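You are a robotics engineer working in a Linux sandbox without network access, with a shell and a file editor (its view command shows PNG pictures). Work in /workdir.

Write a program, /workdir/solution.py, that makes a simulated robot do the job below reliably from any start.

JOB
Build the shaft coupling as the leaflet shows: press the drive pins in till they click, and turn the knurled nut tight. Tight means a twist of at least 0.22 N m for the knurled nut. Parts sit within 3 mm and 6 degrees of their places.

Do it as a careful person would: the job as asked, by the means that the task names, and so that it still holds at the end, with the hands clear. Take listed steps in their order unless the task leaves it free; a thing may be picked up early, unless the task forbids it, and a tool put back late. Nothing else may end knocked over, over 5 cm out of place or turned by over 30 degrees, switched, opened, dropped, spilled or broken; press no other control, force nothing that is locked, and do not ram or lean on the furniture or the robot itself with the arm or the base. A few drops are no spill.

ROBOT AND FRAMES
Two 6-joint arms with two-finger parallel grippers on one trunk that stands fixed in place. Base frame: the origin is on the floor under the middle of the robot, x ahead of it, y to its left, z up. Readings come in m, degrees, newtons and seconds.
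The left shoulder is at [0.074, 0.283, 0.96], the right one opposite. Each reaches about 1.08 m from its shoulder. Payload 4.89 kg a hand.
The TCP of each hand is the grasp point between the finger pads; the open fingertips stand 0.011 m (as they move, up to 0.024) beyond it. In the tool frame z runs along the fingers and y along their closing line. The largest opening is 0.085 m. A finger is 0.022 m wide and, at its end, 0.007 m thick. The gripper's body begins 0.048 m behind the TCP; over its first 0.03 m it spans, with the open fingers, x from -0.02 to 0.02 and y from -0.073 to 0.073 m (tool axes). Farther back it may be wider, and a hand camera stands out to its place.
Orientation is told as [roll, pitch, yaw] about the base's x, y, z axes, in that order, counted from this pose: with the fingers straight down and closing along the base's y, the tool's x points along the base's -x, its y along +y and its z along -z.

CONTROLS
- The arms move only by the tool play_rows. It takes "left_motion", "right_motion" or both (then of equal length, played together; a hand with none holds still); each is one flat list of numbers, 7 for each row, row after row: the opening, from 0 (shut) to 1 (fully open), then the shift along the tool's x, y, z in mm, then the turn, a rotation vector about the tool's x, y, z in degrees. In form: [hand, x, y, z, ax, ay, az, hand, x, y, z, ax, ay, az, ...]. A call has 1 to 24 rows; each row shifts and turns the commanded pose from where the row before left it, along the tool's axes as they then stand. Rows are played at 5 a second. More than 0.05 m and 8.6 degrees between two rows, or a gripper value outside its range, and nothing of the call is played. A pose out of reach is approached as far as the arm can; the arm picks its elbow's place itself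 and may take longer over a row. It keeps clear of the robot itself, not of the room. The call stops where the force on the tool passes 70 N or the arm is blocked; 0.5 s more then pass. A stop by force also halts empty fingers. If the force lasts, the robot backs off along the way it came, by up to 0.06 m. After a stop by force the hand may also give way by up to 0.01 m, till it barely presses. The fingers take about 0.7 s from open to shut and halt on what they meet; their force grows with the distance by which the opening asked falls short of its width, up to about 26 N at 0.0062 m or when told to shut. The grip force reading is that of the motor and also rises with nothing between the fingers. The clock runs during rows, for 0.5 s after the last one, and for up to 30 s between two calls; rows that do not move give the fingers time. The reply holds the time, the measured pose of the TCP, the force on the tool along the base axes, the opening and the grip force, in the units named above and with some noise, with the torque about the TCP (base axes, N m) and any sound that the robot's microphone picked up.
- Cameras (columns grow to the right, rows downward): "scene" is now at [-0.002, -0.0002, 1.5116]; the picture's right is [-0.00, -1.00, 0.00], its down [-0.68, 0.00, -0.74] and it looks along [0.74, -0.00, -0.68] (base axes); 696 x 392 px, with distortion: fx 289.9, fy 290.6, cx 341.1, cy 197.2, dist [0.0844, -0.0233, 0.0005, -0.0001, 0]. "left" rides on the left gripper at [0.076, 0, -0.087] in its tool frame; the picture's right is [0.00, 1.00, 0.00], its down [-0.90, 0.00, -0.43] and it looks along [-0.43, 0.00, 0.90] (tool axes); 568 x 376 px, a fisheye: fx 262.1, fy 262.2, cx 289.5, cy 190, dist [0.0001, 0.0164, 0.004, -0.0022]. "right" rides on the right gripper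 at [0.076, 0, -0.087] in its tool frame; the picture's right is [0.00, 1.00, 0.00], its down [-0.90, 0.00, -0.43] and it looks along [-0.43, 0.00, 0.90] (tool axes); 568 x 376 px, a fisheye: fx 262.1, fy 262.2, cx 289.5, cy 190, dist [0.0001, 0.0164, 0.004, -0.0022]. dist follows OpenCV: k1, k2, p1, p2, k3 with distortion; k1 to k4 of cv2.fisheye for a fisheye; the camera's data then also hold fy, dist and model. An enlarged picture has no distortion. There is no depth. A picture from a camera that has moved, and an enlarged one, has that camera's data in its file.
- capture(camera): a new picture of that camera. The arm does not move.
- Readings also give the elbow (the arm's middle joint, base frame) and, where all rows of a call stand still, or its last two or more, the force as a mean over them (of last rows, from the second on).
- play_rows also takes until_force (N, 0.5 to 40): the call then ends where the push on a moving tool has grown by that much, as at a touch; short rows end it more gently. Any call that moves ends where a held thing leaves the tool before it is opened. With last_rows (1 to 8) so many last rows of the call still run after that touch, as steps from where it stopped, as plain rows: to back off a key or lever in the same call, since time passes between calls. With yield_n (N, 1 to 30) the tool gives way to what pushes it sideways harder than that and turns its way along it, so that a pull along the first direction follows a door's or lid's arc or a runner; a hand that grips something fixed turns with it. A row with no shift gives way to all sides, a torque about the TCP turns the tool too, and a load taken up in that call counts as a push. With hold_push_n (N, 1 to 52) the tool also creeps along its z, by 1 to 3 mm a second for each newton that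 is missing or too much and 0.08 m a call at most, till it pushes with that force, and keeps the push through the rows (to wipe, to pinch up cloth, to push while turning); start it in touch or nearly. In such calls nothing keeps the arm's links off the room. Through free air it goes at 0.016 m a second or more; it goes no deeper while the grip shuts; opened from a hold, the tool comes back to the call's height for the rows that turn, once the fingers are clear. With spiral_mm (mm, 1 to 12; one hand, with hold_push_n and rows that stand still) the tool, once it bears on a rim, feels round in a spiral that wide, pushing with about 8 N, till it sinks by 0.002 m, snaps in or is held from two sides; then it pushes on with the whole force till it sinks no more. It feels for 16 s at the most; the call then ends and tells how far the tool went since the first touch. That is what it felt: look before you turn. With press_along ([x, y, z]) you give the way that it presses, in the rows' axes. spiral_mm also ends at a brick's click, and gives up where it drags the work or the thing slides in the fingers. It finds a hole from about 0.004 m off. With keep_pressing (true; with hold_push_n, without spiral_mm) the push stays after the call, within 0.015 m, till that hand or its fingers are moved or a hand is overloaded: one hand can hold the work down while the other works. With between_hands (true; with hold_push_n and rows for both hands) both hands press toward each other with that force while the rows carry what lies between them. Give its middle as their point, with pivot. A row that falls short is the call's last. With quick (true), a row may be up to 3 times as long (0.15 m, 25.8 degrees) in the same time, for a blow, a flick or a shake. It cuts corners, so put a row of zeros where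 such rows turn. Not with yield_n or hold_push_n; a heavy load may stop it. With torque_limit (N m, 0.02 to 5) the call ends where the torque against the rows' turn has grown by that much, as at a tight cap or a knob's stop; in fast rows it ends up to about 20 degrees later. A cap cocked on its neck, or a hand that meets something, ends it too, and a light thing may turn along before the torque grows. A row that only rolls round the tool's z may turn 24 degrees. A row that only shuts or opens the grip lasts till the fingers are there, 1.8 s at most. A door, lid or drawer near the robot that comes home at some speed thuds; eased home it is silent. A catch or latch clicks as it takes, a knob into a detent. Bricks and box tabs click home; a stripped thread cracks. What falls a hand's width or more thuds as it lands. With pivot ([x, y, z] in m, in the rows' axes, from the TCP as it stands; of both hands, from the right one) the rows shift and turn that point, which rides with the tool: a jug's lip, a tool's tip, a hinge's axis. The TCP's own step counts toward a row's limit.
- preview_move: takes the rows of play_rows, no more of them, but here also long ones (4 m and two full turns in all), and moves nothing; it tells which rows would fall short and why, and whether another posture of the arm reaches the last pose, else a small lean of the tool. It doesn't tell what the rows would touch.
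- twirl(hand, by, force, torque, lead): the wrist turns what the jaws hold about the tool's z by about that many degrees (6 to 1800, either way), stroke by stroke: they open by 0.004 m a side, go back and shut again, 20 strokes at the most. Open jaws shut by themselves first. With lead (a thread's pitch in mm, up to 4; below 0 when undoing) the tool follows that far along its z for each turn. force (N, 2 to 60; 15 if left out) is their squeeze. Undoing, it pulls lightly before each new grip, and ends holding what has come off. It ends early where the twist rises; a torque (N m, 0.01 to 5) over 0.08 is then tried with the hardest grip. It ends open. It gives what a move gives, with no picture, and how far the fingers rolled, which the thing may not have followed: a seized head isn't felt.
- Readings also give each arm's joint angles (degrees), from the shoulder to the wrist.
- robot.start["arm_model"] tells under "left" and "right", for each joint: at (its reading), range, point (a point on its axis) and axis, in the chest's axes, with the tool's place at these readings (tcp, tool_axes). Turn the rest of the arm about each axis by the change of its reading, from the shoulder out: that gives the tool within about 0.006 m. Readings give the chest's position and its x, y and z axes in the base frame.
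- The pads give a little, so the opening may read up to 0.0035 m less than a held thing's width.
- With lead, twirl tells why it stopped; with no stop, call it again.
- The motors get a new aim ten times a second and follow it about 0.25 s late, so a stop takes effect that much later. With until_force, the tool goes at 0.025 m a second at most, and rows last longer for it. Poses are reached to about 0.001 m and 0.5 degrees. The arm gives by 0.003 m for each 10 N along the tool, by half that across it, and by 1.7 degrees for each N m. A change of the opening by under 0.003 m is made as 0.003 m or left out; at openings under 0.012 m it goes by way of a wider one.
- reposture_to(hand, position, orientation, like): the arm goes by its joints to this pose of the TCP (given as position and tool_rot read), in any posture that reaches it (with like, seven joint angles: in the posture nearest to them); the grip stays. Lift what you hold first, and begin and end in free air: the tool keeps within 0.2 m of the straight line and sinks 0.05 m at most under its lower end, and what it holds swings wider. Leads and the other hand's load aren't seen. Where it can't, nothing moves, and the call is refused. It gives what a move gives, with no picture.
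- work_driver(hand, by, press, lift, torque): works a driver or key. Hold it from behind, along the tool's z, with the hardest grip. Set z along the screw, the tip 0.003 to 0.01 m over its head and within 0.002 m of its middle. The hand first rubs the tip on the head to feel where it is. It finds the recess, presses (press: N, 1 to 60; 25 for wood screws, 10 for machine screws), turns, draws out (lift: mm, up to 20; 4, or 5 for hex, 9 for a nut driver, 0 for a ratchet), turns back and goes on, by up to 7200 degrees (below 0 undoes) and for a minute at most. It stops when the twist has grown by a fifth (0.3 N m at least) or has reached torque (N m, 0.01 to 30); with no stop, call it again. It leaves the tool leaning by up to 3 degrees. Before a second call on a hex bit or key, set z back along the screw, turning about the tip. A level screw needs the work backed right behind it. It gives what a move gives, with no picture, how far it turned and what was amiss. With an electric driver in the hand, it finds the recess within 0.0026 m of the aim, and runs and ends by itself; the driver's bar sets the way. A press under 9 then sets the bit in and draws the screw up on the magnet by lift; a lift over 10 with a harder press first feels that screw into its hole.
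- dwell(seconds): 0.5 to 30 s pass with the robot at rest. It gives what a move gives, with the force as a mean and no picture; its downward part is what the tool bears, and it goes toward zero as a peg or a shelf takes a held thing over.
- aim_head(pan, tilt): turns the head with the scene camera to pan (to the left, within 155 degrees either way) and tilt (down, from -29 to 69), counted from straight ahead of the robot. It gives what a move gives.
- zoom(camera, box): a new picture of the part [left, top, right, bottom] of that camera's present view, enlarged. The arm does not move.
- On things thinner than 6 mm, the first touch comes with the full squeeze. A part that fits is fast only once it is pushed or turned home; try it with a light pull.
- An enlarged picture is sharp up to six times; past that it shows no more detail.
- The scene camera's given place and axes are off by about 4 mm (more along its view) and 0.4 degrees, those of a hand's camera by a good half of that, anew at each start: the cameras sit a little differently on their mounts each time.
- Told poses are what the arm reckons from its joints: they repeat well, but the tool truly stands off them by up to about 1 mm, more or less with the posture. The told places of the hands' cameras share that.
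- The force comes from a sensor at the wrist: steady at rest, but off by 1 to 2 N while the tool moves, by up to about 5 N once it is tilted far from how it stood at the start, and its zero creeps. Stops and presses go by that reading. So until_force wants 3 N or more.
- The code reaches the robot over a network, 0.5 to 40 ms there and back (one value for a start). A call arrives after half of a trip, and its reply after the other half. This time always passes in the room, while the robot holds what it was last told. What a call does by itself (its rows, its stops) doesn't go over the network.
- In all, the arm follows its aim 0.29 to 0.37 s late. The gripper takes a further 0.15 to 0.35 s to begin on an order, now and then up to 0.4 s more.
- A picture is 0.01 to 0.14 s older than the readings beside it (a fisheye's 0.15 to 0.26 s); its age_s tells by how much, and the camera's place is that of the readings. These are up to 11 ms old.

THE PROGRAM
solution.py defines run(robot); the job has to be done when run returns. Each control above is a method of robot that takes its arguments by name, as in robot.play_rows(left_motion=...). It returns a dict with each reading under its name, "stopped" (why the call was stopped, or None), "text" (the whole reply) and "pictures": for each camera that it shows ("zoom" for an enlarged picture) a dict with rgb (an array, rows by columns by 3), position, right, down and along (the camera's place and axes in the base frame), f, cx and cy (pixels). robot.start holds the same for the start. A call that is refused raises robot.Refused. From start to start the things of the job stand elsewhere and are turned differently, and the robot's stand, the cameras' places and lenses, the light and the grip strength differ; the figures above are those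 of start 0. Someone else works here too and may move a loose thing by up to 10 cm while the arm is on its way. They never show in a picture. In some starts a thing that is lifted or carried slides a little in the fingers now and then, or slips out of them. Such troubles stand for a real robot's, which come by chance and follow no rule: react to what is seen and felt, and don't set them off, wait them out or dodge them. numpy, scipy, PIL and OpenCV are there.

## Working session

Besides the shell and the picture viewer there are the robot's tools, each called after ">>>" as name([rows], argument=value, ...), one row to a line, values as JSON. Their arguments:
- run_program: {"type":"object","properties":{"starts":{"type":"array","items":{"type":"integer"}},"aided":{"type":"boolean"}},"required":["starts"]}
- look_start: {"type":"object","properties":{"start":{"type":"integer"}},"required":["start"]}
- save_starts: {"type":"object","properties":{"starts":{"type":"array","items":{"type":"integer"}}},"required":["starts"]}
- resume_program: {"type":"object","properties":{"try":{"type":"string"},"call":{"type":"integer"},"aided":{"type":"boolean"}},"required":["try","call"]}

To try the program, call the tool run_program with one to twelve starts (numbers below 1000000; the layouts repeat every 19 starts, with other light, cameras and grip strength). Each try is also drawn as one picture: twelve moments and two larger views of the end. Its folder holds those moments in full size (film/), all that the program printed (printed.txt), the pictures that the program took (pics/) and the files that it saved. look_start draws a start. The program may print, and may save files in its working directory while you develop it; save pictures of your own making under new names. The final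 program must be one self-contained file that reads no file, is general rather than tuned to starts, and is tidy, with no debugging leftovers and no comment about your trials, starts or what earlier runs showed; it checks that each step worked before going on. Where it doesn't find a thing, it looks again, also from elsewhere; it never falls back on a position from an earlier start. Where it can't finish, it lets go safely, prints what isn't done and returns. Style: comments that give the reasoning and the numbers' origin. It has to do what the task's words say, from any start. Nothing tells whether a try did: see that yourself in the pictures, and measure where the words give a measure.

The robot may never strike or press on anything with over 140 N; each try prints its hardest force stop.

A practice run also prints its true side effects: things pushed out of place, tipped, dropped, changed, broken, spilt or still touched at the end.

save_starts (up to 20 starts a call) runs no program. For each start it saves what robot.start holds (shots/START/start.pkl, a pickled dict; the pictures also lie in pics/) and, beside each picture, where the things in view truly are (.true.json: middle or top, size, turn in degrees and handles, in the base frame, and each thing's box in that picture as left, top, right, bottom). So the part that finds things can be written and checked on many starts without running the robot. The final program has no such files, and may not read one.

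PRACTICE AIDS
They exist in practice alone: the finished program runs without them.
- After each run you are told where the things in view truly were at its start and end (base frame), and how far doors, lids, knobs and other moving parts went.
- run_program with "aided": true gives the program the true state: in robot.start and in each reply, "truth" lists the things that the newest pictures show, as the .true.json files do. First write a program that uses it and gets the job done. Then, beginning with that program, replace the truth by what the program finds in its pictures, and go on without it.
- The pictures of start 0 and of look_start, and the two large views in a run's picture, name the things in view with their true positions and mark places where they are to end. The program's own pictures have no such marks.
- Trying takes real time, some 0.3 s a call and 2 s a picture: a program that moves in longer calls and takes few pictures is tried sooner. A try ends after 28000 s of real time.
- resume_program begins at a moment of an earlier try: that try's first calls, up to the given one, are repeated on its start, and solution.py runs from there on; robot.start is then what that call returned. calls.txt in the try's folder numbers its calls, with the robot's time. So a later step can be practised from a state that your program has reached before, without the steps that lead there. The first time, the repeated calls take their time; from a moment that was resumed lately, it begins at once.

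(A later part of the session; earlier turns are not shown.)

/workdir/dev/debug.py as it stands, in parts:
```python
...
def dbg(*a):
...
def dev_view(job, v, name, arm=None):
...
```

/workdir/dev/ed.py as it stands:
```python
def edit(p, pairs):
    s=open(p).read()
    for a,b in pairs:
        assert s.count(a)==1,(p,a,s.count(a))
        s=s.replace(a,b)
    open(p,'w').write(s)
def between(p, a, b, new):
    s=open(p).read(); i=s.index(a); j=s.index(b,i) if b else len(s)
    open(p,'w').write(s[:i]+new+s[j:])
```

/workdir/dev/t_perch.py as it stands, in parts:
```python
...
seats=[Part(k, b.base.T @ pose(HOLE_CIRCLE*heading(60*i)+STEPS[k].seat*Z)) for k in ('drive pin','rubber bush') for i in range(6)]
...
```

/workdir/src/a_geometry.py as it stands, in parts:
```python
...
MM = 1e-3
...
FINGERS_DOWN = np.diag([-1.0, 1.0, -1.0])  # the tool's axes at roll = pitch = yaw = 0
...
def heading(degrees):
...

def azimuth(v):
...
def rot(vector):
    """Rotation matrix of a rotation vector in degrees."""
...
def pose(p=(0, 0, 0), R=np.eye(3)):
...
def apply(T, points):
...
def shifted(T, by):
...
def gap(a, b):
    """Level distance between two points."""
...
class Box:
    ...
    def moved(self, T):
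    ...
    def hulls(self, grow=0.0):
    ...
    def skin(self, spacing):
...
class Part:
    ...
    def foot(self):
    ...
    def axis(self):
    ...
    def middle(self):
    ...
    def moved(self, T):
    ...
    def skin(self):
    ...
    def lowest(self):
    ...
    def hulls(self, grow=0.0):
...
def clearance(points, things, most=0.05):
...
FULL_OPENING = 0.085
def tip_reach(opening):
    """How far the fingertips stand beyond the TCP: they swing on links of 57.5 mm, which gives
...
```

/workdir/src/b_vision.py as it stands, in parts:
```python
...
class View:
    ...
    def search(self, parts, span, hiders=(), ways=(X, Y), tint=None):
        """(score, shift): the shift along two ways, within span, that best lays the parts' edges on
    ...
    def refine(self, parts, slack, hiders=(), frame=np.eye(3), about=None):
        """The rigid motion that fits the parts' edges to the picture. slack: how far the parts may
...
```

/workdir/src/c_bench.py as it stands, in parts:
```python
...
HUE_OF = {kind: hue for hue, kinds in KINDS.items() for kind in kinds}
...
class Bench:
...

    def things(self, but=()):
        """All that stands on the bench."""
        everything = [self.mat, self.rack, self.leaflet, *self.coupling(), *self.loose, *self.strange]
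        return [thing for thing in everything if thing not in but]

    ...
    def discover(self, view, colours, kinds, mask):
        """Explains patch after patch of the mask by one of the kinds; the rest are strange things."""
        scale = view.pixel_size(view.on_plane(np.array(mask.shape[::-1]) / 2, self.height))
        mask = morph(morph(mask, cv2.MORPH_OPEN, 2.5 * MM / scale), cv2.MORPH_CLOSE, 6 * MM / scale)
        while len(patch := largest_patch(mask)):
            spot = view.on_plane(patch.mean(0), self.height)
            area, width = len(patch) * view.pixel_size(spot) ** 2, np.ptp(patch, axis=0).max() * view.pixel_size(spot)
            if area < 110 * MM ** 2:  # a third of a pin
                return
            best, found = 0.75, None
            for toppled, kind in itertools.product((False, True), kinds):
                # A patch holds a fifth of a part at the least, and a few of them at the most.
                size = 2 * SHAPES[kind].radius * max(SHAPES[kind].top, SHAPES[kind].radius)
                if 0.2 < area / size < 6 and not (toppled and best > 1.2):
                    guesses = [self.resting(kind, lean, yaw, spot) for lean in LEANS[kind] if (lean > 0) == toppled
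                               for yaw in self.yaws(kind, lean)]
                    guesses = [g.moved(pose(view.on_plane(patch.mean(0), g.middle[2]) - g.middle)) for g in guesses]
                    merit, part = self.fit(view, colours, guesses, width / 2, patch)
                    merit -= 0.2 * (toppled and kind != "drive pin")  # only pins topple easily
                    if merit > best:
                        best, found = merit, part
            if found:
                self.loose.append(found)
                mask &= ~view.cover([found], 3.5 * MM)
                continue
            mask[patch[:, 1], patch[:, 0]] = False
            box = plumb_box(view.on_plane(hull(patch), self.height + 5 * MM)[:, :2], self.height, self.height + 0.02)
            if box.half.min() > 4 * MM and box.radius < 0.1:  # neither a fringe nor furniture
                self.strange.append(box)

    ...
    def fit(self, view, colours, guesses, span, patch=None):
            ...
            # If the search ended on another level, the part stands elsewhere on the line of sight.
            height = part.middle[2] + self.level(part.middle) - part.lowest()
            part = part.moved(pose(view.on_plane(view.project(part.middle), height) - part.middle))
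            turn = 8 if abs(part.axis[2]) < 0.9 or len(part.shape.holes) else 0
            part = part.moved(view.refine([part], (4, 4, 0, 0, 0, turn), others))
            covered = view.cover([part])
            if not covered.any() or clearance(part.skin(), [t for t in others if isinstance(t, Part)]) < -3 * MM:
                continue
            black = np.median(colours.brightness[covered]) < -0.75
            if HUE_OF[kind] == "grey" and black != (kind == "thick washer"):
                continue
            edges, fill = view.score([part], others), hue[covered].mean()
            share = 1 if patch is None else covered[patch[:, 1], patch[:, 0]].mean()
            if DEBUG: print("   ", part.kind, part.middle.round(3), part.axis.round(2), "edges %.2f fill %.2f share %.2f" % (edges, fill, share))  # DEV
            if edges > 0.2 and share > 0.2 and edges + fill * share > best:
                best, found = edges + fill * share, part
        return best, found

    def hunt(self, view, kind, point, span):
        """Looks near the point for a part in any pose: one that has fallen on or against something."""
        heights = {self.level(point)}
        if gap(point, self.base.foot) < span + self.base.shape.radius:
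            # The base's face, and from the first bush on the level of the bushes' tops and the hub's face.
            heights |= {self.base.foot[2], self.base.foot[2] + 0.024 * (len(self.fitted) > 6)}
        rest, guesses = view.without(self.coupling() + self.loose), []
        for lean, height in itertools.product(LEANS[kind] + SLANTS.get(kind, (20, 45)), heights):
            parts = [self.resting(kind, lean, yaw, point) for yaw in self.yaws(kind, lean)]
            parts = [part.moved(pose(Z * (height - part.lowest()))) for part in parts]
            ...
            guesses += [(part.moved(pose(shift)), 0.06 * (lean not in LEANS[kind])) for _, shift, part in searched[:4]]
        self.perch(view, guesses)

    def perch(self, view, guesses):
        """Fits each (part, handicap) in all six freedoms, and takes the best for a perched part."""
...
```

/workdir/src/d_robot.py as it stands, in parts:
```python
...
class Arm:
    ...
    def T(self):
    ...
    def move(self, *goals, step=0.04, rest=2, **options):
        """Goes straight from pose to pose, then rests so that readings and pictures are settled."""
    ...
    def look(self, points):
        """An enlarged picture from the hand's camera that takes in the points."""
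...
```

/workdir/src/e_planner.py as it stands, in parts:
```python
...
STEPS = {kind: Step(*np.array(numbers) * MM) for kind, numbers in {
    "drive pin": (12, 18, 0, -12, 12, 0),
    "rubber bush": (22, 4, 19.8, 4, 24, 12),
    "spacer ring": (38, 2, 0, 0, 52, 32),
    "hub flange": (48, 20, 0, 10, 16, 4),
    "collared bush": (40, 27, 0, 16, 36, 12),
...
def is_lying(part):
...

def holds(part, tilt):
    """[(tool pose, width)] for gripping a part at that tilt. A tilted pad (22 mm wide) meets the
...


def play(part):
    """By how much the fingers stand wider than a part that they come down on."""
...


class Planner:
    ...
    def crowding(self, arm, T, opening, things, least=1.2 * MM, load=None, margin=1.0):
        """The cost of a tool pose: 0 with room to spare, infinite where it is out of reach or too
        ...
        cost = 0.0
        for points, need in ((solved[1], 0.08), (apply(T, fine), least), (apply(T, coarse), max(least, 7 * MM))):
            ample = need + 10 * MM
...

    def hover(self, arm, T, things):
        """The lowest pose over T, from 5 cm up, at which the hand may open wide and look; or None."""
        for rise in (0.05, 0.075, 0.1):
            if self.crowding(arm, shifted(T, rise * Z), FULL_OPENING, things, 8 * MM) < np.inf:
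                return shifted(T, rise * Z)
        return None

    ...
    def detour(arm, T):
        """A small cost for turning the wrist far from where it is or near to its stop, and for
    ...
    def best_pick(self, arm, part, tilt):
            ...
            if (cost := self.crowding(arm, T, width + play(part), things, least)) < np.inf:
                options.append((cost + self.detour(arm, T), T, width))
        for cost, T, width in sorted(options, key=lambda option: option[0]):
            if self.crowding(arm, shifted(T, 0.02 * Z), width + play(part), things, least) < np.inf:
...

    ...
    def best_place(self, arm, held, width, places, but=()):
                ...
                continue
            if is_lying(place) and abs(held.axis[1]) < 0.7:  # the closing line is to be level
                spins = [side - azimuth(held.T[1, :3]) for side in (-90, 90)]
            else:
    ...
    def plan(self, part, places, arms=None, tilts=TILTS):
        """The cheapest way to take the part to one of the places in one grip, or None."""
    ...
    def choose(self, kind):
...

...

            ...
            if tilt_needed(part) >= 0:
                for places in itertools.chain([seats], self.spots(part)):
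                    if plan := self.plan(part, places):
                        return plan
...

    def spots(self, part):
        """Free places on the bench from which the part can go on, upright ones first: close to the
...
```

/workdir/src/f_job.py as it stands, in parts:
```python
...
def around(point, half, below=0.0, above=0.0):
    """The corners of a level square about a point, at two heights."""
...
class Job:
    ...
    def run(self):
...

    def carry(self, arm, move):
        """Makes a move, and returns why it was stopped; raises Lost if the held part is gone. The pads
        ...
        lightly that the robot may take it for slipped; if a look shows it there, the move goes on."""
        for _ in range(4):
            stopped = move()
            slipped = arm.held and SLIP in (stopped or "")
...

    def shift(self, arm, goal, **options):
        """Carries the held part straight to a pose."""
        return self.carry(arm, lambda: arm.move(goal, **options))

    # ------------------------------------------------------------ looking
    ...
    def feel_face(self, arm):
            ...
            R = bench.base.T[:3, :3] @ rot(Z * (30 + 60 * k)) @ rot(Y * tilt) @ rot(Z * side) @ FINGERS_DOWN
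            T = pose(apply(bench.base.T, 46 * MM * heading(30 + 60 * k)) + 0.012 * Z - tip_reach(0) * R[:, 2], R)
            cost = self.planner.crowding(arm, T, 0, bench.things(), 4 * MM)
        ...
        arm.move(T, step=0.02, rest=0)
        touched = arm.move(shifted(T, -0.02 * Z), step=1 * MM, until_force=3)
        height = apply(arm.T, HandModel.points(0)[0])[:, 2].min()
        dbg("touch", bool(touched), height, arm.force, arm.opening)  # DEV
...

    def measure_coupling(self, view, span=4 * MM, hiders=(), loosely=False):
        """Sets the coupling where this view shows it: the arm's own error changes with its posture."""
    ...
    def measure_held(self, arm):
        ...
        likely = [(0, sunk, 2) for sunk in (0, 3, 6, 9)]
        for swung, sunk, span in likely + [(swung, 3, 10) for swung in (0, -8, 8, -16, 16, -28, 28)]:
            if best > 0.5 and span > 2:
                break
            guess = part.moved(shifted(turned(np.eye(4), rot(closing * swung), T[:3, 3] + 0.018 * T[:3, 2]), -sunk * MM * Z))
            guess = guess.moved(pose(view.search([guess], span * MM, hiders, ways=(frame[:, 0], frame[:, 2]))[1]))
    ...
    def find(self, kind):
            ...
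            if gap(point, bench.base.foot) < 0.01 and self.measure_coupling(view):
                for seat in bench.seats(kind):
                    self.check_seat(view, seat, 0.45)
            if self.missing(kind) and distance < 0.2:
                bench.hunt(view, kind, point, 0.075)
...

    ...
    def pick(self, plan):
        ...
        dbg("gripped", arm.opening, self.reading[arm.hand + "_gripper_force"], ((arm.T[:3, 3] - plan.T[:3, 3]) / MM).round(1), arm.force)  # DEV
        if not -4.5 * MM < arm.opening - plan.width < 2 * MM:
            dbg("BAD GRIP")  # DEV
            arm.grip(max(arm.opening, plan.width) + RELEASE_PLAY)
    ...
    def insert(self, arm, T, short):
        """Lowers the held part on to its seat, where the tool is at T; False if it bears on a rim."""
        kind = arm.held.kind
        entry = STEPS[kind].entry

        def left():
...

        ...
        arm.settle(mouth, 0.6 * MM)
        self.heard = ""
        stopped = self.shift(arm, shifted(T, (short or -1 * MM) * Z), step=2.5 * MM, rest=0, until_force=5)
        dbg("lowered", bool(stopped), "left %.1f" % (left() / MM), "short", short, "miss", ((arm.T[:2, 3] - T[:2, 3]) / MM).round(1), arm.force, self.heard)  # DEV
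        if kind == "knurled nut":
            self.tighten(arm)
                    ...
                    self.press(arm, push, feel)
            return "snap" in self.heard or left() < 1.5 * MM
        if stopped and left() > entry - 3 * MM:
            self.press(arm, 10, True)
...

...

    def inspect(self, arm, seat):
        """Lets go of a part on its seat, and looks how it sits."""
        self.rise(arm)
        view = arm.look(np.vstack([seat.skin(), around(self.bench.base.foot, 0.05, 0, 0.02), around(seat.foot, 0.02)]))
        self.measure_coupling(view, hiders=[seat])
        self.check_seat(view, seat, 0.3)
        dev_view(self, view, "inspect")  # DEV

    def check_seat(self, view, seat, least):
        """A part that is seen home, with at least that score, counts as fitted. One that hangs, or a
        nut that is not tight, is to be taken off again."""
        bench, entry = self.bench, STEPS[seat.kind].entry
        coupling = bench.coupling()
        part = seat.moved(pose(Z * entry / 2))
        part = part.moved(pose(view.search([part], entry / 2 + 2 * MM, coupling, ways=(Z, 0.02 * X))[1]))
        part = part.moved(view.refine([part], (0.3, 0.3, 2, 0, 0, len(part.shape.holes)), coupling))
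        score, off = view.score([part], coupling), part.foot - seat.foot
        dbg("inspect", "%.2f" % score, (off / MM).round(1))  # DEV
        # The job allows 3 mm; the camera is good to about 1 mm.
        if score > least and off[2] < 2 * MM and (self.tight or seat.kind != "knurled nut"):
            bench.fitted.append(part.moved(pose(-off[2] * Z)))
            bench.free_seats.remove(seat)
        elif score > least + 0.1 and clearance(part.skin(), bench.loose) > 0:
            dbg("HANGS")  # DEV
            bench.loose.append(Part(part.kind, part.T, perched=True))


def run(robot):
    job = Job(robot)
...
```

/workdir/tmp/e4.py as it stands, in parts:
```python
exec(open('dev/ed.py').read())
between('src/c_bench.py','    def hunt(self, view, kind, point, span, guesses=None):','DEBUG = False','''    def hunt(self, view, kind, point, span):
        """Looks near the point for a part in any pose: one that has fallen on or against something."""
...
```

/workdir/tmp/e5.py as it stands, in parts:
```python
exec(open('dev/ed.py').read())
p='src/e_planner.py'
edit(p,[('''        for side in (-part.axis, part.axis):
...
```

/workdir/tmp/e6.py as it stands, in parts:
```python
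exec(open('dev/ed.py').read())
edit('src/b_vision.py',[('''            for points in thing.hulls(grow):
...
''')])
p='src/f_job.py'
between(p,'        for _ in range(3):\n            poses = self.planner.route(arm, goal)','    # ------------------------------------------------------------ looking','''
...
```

View /workdir/tmp/m.png

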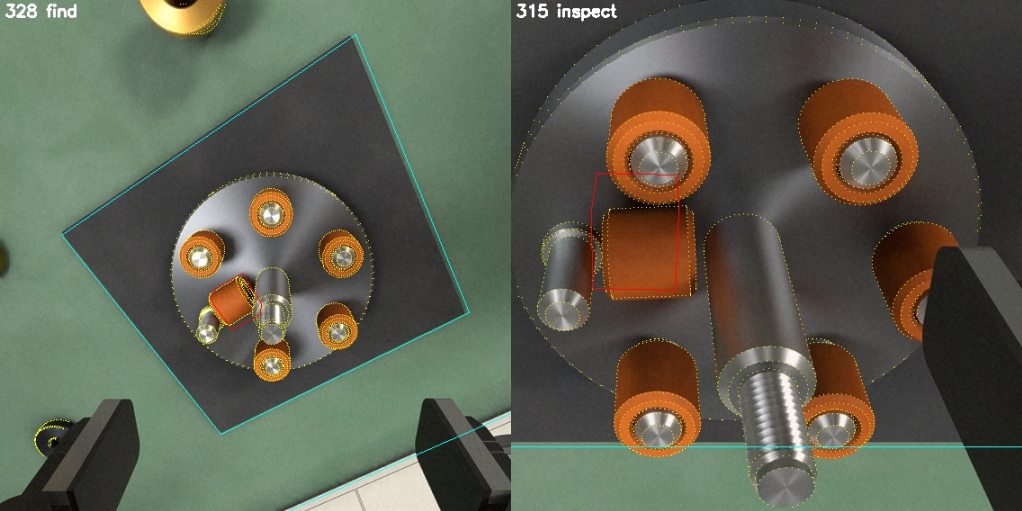

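```bash
cd /workdir && cat > tmp/e7.py <<'EOF'
exec(open('dev/ed.py').read())
p='src/e_planner.py'
between(p,'def holds(part, tilt):','def play(part):','''def is_askew(part):
    """A perched part that does not stand upright is first set down on the bench, gripped anyhow."""
    return part.perched and part.axis[2] < 0.95 and not len(part.shape.holes)


def holds(part, tilt):
    """[(tool pose, width)] for gripping a part at that tilt. A tilted pad (22 mm wide) meets the
    part near its lower corner; on a lying part that must stay off the bench."""
    if is_askew(part):
        return [rough_hold(part, tilt, heading(azimuth(part.axis) + yaw)) for yaw in range(0, 360, 15) if abs(tilt) < 45]
    step, sin, cos = STEPS[part.kind], abs(np.sin(np.radians(tilt))), abs(np.cos(np.radians(tilt)))
    width, height = step.width, step.floor + 11 * MM * sin
    if abs(tilt) > 90 and part.kind == "collared bush":  # from its foot's side it is taken by the body
        width, height = 28 * MM, (28 - 11 * sin) * MM
    elif abs(tilt) > 90:  # from the foot's side the pad passes over a pin's collar
        height += 13 * MM * cos / sin
    past_axis, spins = max(5, (11 + min(6, 0.4 * abs(tilt))) * cos) * MM, range(0, 360, 15)
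    if is_lying(part):  # the closing line is level
        past_axis, spins = min(past_axis, width / 2 - 1.5 * MM), [180 * (tilt < 0)]
    tips = np.array([np.sign(tilt) * (past_axis - 11 * MM * cos), 0, height])
    R = rot(Y * -tilt) @ FINGERS_DOWN
    grip = pose(tips - R[:, 2] * tip_reach(width), R)
    return [(part.T @ pose(R=rot(Z * spin)) @ grip, width) for spin in spins]


def rough_hold(part, tilt, closing):
    """A grip from above across the part's outline, with the pads' lower corner a little under its middle."""
    across = rot(closing * tilt) @ np.cross(closing, -Z)
    R = np.array([across, closing, np.cross(across, closing)]).T
    outline = (np.vstack(part.hulls()) - part.middle) @ R
    span = outline[np.abs(outline[:, 0]) < 15 * MM, 1]
    depth = 0.45 * (part.middle[2] - part.lowest()) - 11 * MM * abs(across[2])
    tips = part.middle + closing * (span.max() + span.min()) / 2 - depth * Z
    return pose(tips - R[:, 2] * tip_reach(np.ptp(span)), R), np.ptp(span)


''')
edit(p,[('''                options.append((cost + self.detour(arm, T), T, width))
''','''                options.append((cost + self.detour(arm, T) + 200 * width * is_askew(part), T, width))
'''),
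('''(apply(T, coarse), max(least, 7 * MM))):''','''(apply(T, coarse), max(least, min(least + 4 * MM, 7 * MM)))):'''),
('''        """The lowest pose over T, from 5 cm up, at which the hand may open wide and look; or None."""
        for rise in (0.05, 0.075, 0.1):
            if self.crowding(arm, shifted(T, rise * Z), FULL_OPENING, things, 8 * MM) < np.inf:
''','''        """A pose over T, 5 cm up if that will do, at which the hand may open wide and look; or None."""
        for rise in (0.05, 0.075, 0.1, 0.035):
            if self.crowding(arm, shifted(T, rise * Z), FULL_OPENING, things, 8 * MM, margin=0.6) < np.inf:
'''),
('''                for places in itertools.chain([seats], self.spots(part)):
''','''                for places in [seats] * (not is_askew(part)) + self.spots(part):
'''),
('''            if is_lying(place) and abs(held.axis[1]) < 0.7:  # the closing line is to be level
''','''            if is_lying(place) and abs(held.axis[1]) < 0.1:  # the closing line is to be level
'''),
])
p='src/c_bench.py'
edit(p,[('''            black = np.median(colours.brightness[covered]) < -0.75
            if HUE_OF[kind] == "grey" and black != (kind == "thick washer"):
                continue
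            edges, fill = view.score([part], others), hue[covered].mean()
''','''            edges, fill = view.score([part], others), hue[covered].mean()
            # Of the grey parts only the washer is black, though it may catch the light.
            black = np.median(colours.brightness[covered]) < -0.75
            if HUE_OF[kind] == "grey" and black != (kind == "thick washer"):
                edges -= 0.35 if black else 0.17
'''),
('''        self.perch(view, guesses)
''','''        for seat in self.seats(kind):  # it may also hang on its way on to a seat
            if gap(seat.foot, point) < span:
                guesses += [(seat.moved(pose(Z * height * MM)), 0) for height in (5, 10, 16, 22)]
        self.perch(view, guesses)
'''),
('''        if found:
            R = rot(Z * azimuth''','''        if found:
            self.strange = [thing for thing in self.strange if clearance(found.skin(), [thing]) > 5 * MM]
            R = rot(Z * azimuth'''),
('''            if box.half.min() > 4 * MM and box.radius < 0.1:  # neither a fringe nor furniture
''','''            # It is neither a fringe, nor furniture, nor on the coupling, where a hunt sees better.
            if box.half.min() > 4 * MM and box.radius < 0.1 and gap(box.middle, self.base.foot) > self.base.shape.radius:
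''')])
p='src/f_job.py'
edit(p,[('''        touched = arm.move(shifted(T, -0.02 * Z), step=1 * MM, until_force=3)
''','''        touched = arm.move(shifted(T, -0.04 * Z), step=1 * MM, until_force=3)
'''),
('''+ 0.012 * Z - tip_reach(0)''','''+ 0.018 * Z - tip_reach(0)'''),
('''            if best > 0.5 and span > 2:
                break
''','''            if best > 0.8 and span > 2:
                break
'''),
('''[(swung, 3, 10) for swung in (0, -8, 8, -16, 16, -28, 28)]''','''[(swung, 3, 10) for swung in (0, -7, 7, -14, 14, -21, 21, -30, 30)]'''),
('''                for seat in bench.seats(kind):
                    self.check_seat(view, seat, 0.45)
''','''                for seat in bench.seats(kind):
                    self.check_seat(view, seat)
'''),
('''        if not -4.5 * MM < arm.opening - plan.width < 2 * MM:
''','''        if is_askew(part):  # it may have swivelled between the pads
            arm.width = max(arm.opening, STEPS[kind].squeeze + 2 * MM, 0.01)
        if not -4.5 * MM < arm.opening - arm.width < 2 * MM:
'''),
('''    def carry(self, arm, move):''','''    def carry(self, arm, move, tries=4):'''),
('''        for _ in range(4):
            stopped = move()''','''        for _ in range(tries):
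            stopped = move()'''),
('''    def shift(self, arm, goal, **options):
        """Carries the held part straight to a pose."""
        return self.carry(arm, lambda: arm.move(goal, **options))
''','''    def shift(self, arm, goal, tries=4, **options):
        """Carries the held part straight to a pose."""
        return self.carry(arm, lambda: arm.move(goal, **options), tries)
'''),
('''        stopped = self.shift(arm, shifted(T, (short or -1 * MM) * Z), step=2.5 * MM, rest=0, until_force=5)
        dbg("lowered", bool(stopped), "left %.1f" % (left() / MM), "short", short, "miss", ((arm.T[:2, 3] - T[:2, 3]) / MM).round(1), arm.force, self.heard)  # DEV
''','''        # The pin's tip has to spread the squeezed bush, which is felt as a touch but soon gives.
        for _ in range(4 if soft else 1):
            stopped = self.shift(arm, shifted(T, (short or -1 * MM) * Z), 1, step=2.5 * MM, rest=0, until_force=5)
            dbg("lowered", bool(stopped), "left %.1f" % (left() / MM), "short", short, "miss", ((arm.T[:2, 3] - T[:2, 3]) / MM).round(1), arm.force, self.heard)  # DEV
            if arm.held.moved(arm.T).axis[2] < 0.99:  # it has caught on the rim and swung in the fingers
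                return False
            if not stopped or left() < short + 2 * MM:
                break
'''),
('''        kind = arm.held.kind
        entry = STEPS[kind].entry
''','''        kind = arm.held.kind
        entry, soft = STEPS[kind].entry, STEPS[kind].squeeze > 0
'''),
('''            return "snap" in self.heard or left() < 1.5 * MM
''','''            self.snapped = "snap" in self.heard
            return self.snapped or left() < 1.5 * MM
'''),
('''        self.heard = ""
''','''        self.heard = ""
'''),
])
s=open(p).read().replace('''            self.snapped = "snap" in self.heard
            return self.snapped or left() < 1.5 * MM
''','''            return "snap" in self.heard or left() < 1.5 * MM
'''); open(p,'w').write(s)
between(p,'    def inspect(self, arm, seat):','def run(robot):','''    def inspect(self, arm, seat):
        """Lets go of a part on its seat, and looks how it sits. A pin's click is proof enough."""
        clicked = seat.kind == "drive pin" and "snap" in self.heard
        self.rise(arm)
        view = arm.look(np.vstack([seat.skin(), around(self.bench.base.foot, 0.05, 0, 0.02), around(seat.foot, 0.02)]))
        self.measure_coupling(view, hiders=[seat])
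        if not self.check_seat(view, seat) and clicked:
            self.bench.fit_in(seat, seat)
        dev_view(self, view, "inspect")  # DEV

    def check_seat(self, view, seat):
        """Counts a part as fitted if it is seen home on that seat, and, if it is the nut, is tight."""
        coupling, entry = self.bench.coupling(), STEPS[seat.kind].entry
        part = seat.moved(pose(Z * entry / 2))
        part = part.moved(pose(view.search([part], entry / 2 + 2 * MM, coupling, ways=(Z, 0.02 * X))[1]))
        part = part.moved(view.refine([part], (0.3, 0.3, 2, 0, 0, len(part.shape.holes)), coupling))
        score, high = view.score([part], coupling), part.foot[2] - seat.foot[2]
        dbg("inspect", "%.2f" % score, ((part.foot - seat.foot) / MM).round(1))  # DEV
        # The job allows 3 mm; the camera is good to about 1 mm.
        home = score > PLAIN_TO_SEE[HUE_OF[seat.kind]] and abs(high) < 2 * MM
        if home and (self.tight or seat.kind != "knurled nut"):
            self.bench.fit_in(part.moved(pose(-high * Z)), seat)
        return seat not in self.bench.free_seats


''')
edit(p,[('''SLIP = ''','''# The least agreement of the edges for a part to count as seated: some two thirds of what a good look
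# gives. Polished steel mirrors its surroundings and gives least.
PLAIN_TO_SEE = {"rubber": 0.62, "brass": 0.5, "grey": 0.38}
SLIP = ''')])
edit('src/c_bench.py',[('''    def things(self, but=()):''','''    def fit_in(self, part, seat):
        self.free_seats.remove(seat)
        self.fitted.append(part)

    def things(self, but=()):''')])
EOF
python3 tmp/e7.py && ./build.sh dev/debug.py && sed -i 's/_dev/_dev/' dev/t_perch.py && (python3 dev/t_perch.py > tmp/a.txt 2>&1 & python3 dev/t_plan.py 3 6 12 17 > tmp/b.txt 2>&1; wait); cat tmp/a.txt tmp/b.txt
```

```text
drive pin 95.1 2 25 25 32
drive pin 95.1 5 24 25 71
rubber bush 0 6 21 25 46
rubber bush 0 9 20 25 97
rubber bush 90 6 18 25 69
rubber bush 90 9 13 25 148
3 4s pinR125>SPOT(13.4) pinL-60(7.6) pinR-50(6.2) pinL10(2.0) pinR20(2.6) pinL0(1.4) pinL10(1.7) busR20(3.0) busR0(0.7) busL0(1.7) busL0(0.8) busL0(1.0) busR-10(3.4) rinR0+8(6.0) flaR0+4(1.5) colR0+4(1.9) wasR0(1.3) nutR0(0.7)
6 1s pinR30(5.0) pinL20(2.8) pinL0(0.4) pinL0(0.4) pinL10(1.8) pinL10(2.1) busL30(4.1) busL0(0.9) busL0(0.8) busL-10(2.0) busL10(2.2) busL10(2.4) rinR20+24(9.5) flaR20(1.9) colL0+4(3.1) wasR10(3.4) nutR20>SPOT(2.5) nutL0(2.1)
12 3s pinL-50(6.2) pinL20(2.5) pinL0(0.3) pinL0(0.4) pinL0(0.3) pinL-10(1.9) busL-10(2.2) busL20(2.8) busL0(0.7) busL10(1.7) busL0(1.0) busL0(1.1) rinL0+8(6.1) flaR20(2.6) colR10+4(3.3) wasR10(2.7) nutR30>SPOT(4.4) nutL0(1.3)
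17 2s pinL-40(5.8) pinL0(0.6) pinL0(0.8) pinL10(2.4) pinR0(1.2) pinR0(0.7) busL30(4.7) busL30(3.8) busL0(1.1) busR0(1.4) busR0(1.3) busR10(1.8) rinR0+8(6.0) flaR0+4(1.4) colR0+4(1.9) wasR0(1.3) nutR0(0.7)
```

```bash
cd /workdir && ls && wc -l src/*.py solution.py && cat build.sh
```

```text
__pycache__
build.sh
dev
fit0.py
geo.py
lib0.py
mont.py
pics
resume.sh
runs
shots
solution.py
src
start0
tmp
   383 src/a_geometry.py
   222 src/b_vision.py
   276 src/c_bench.py
   130 src/d_robot.py
   252 src/e_planner.py
   554 src/f_job.py
  1853 solution.py
  3670 total
#!/bin/bash
# usage: build.sh extra.py ...   (concatenates the sources and any extra files into solution.py)
cd /workdir; cat src/[a-z]_*.py "$@" > solution.py; python3 -m py_compile solution.py
```

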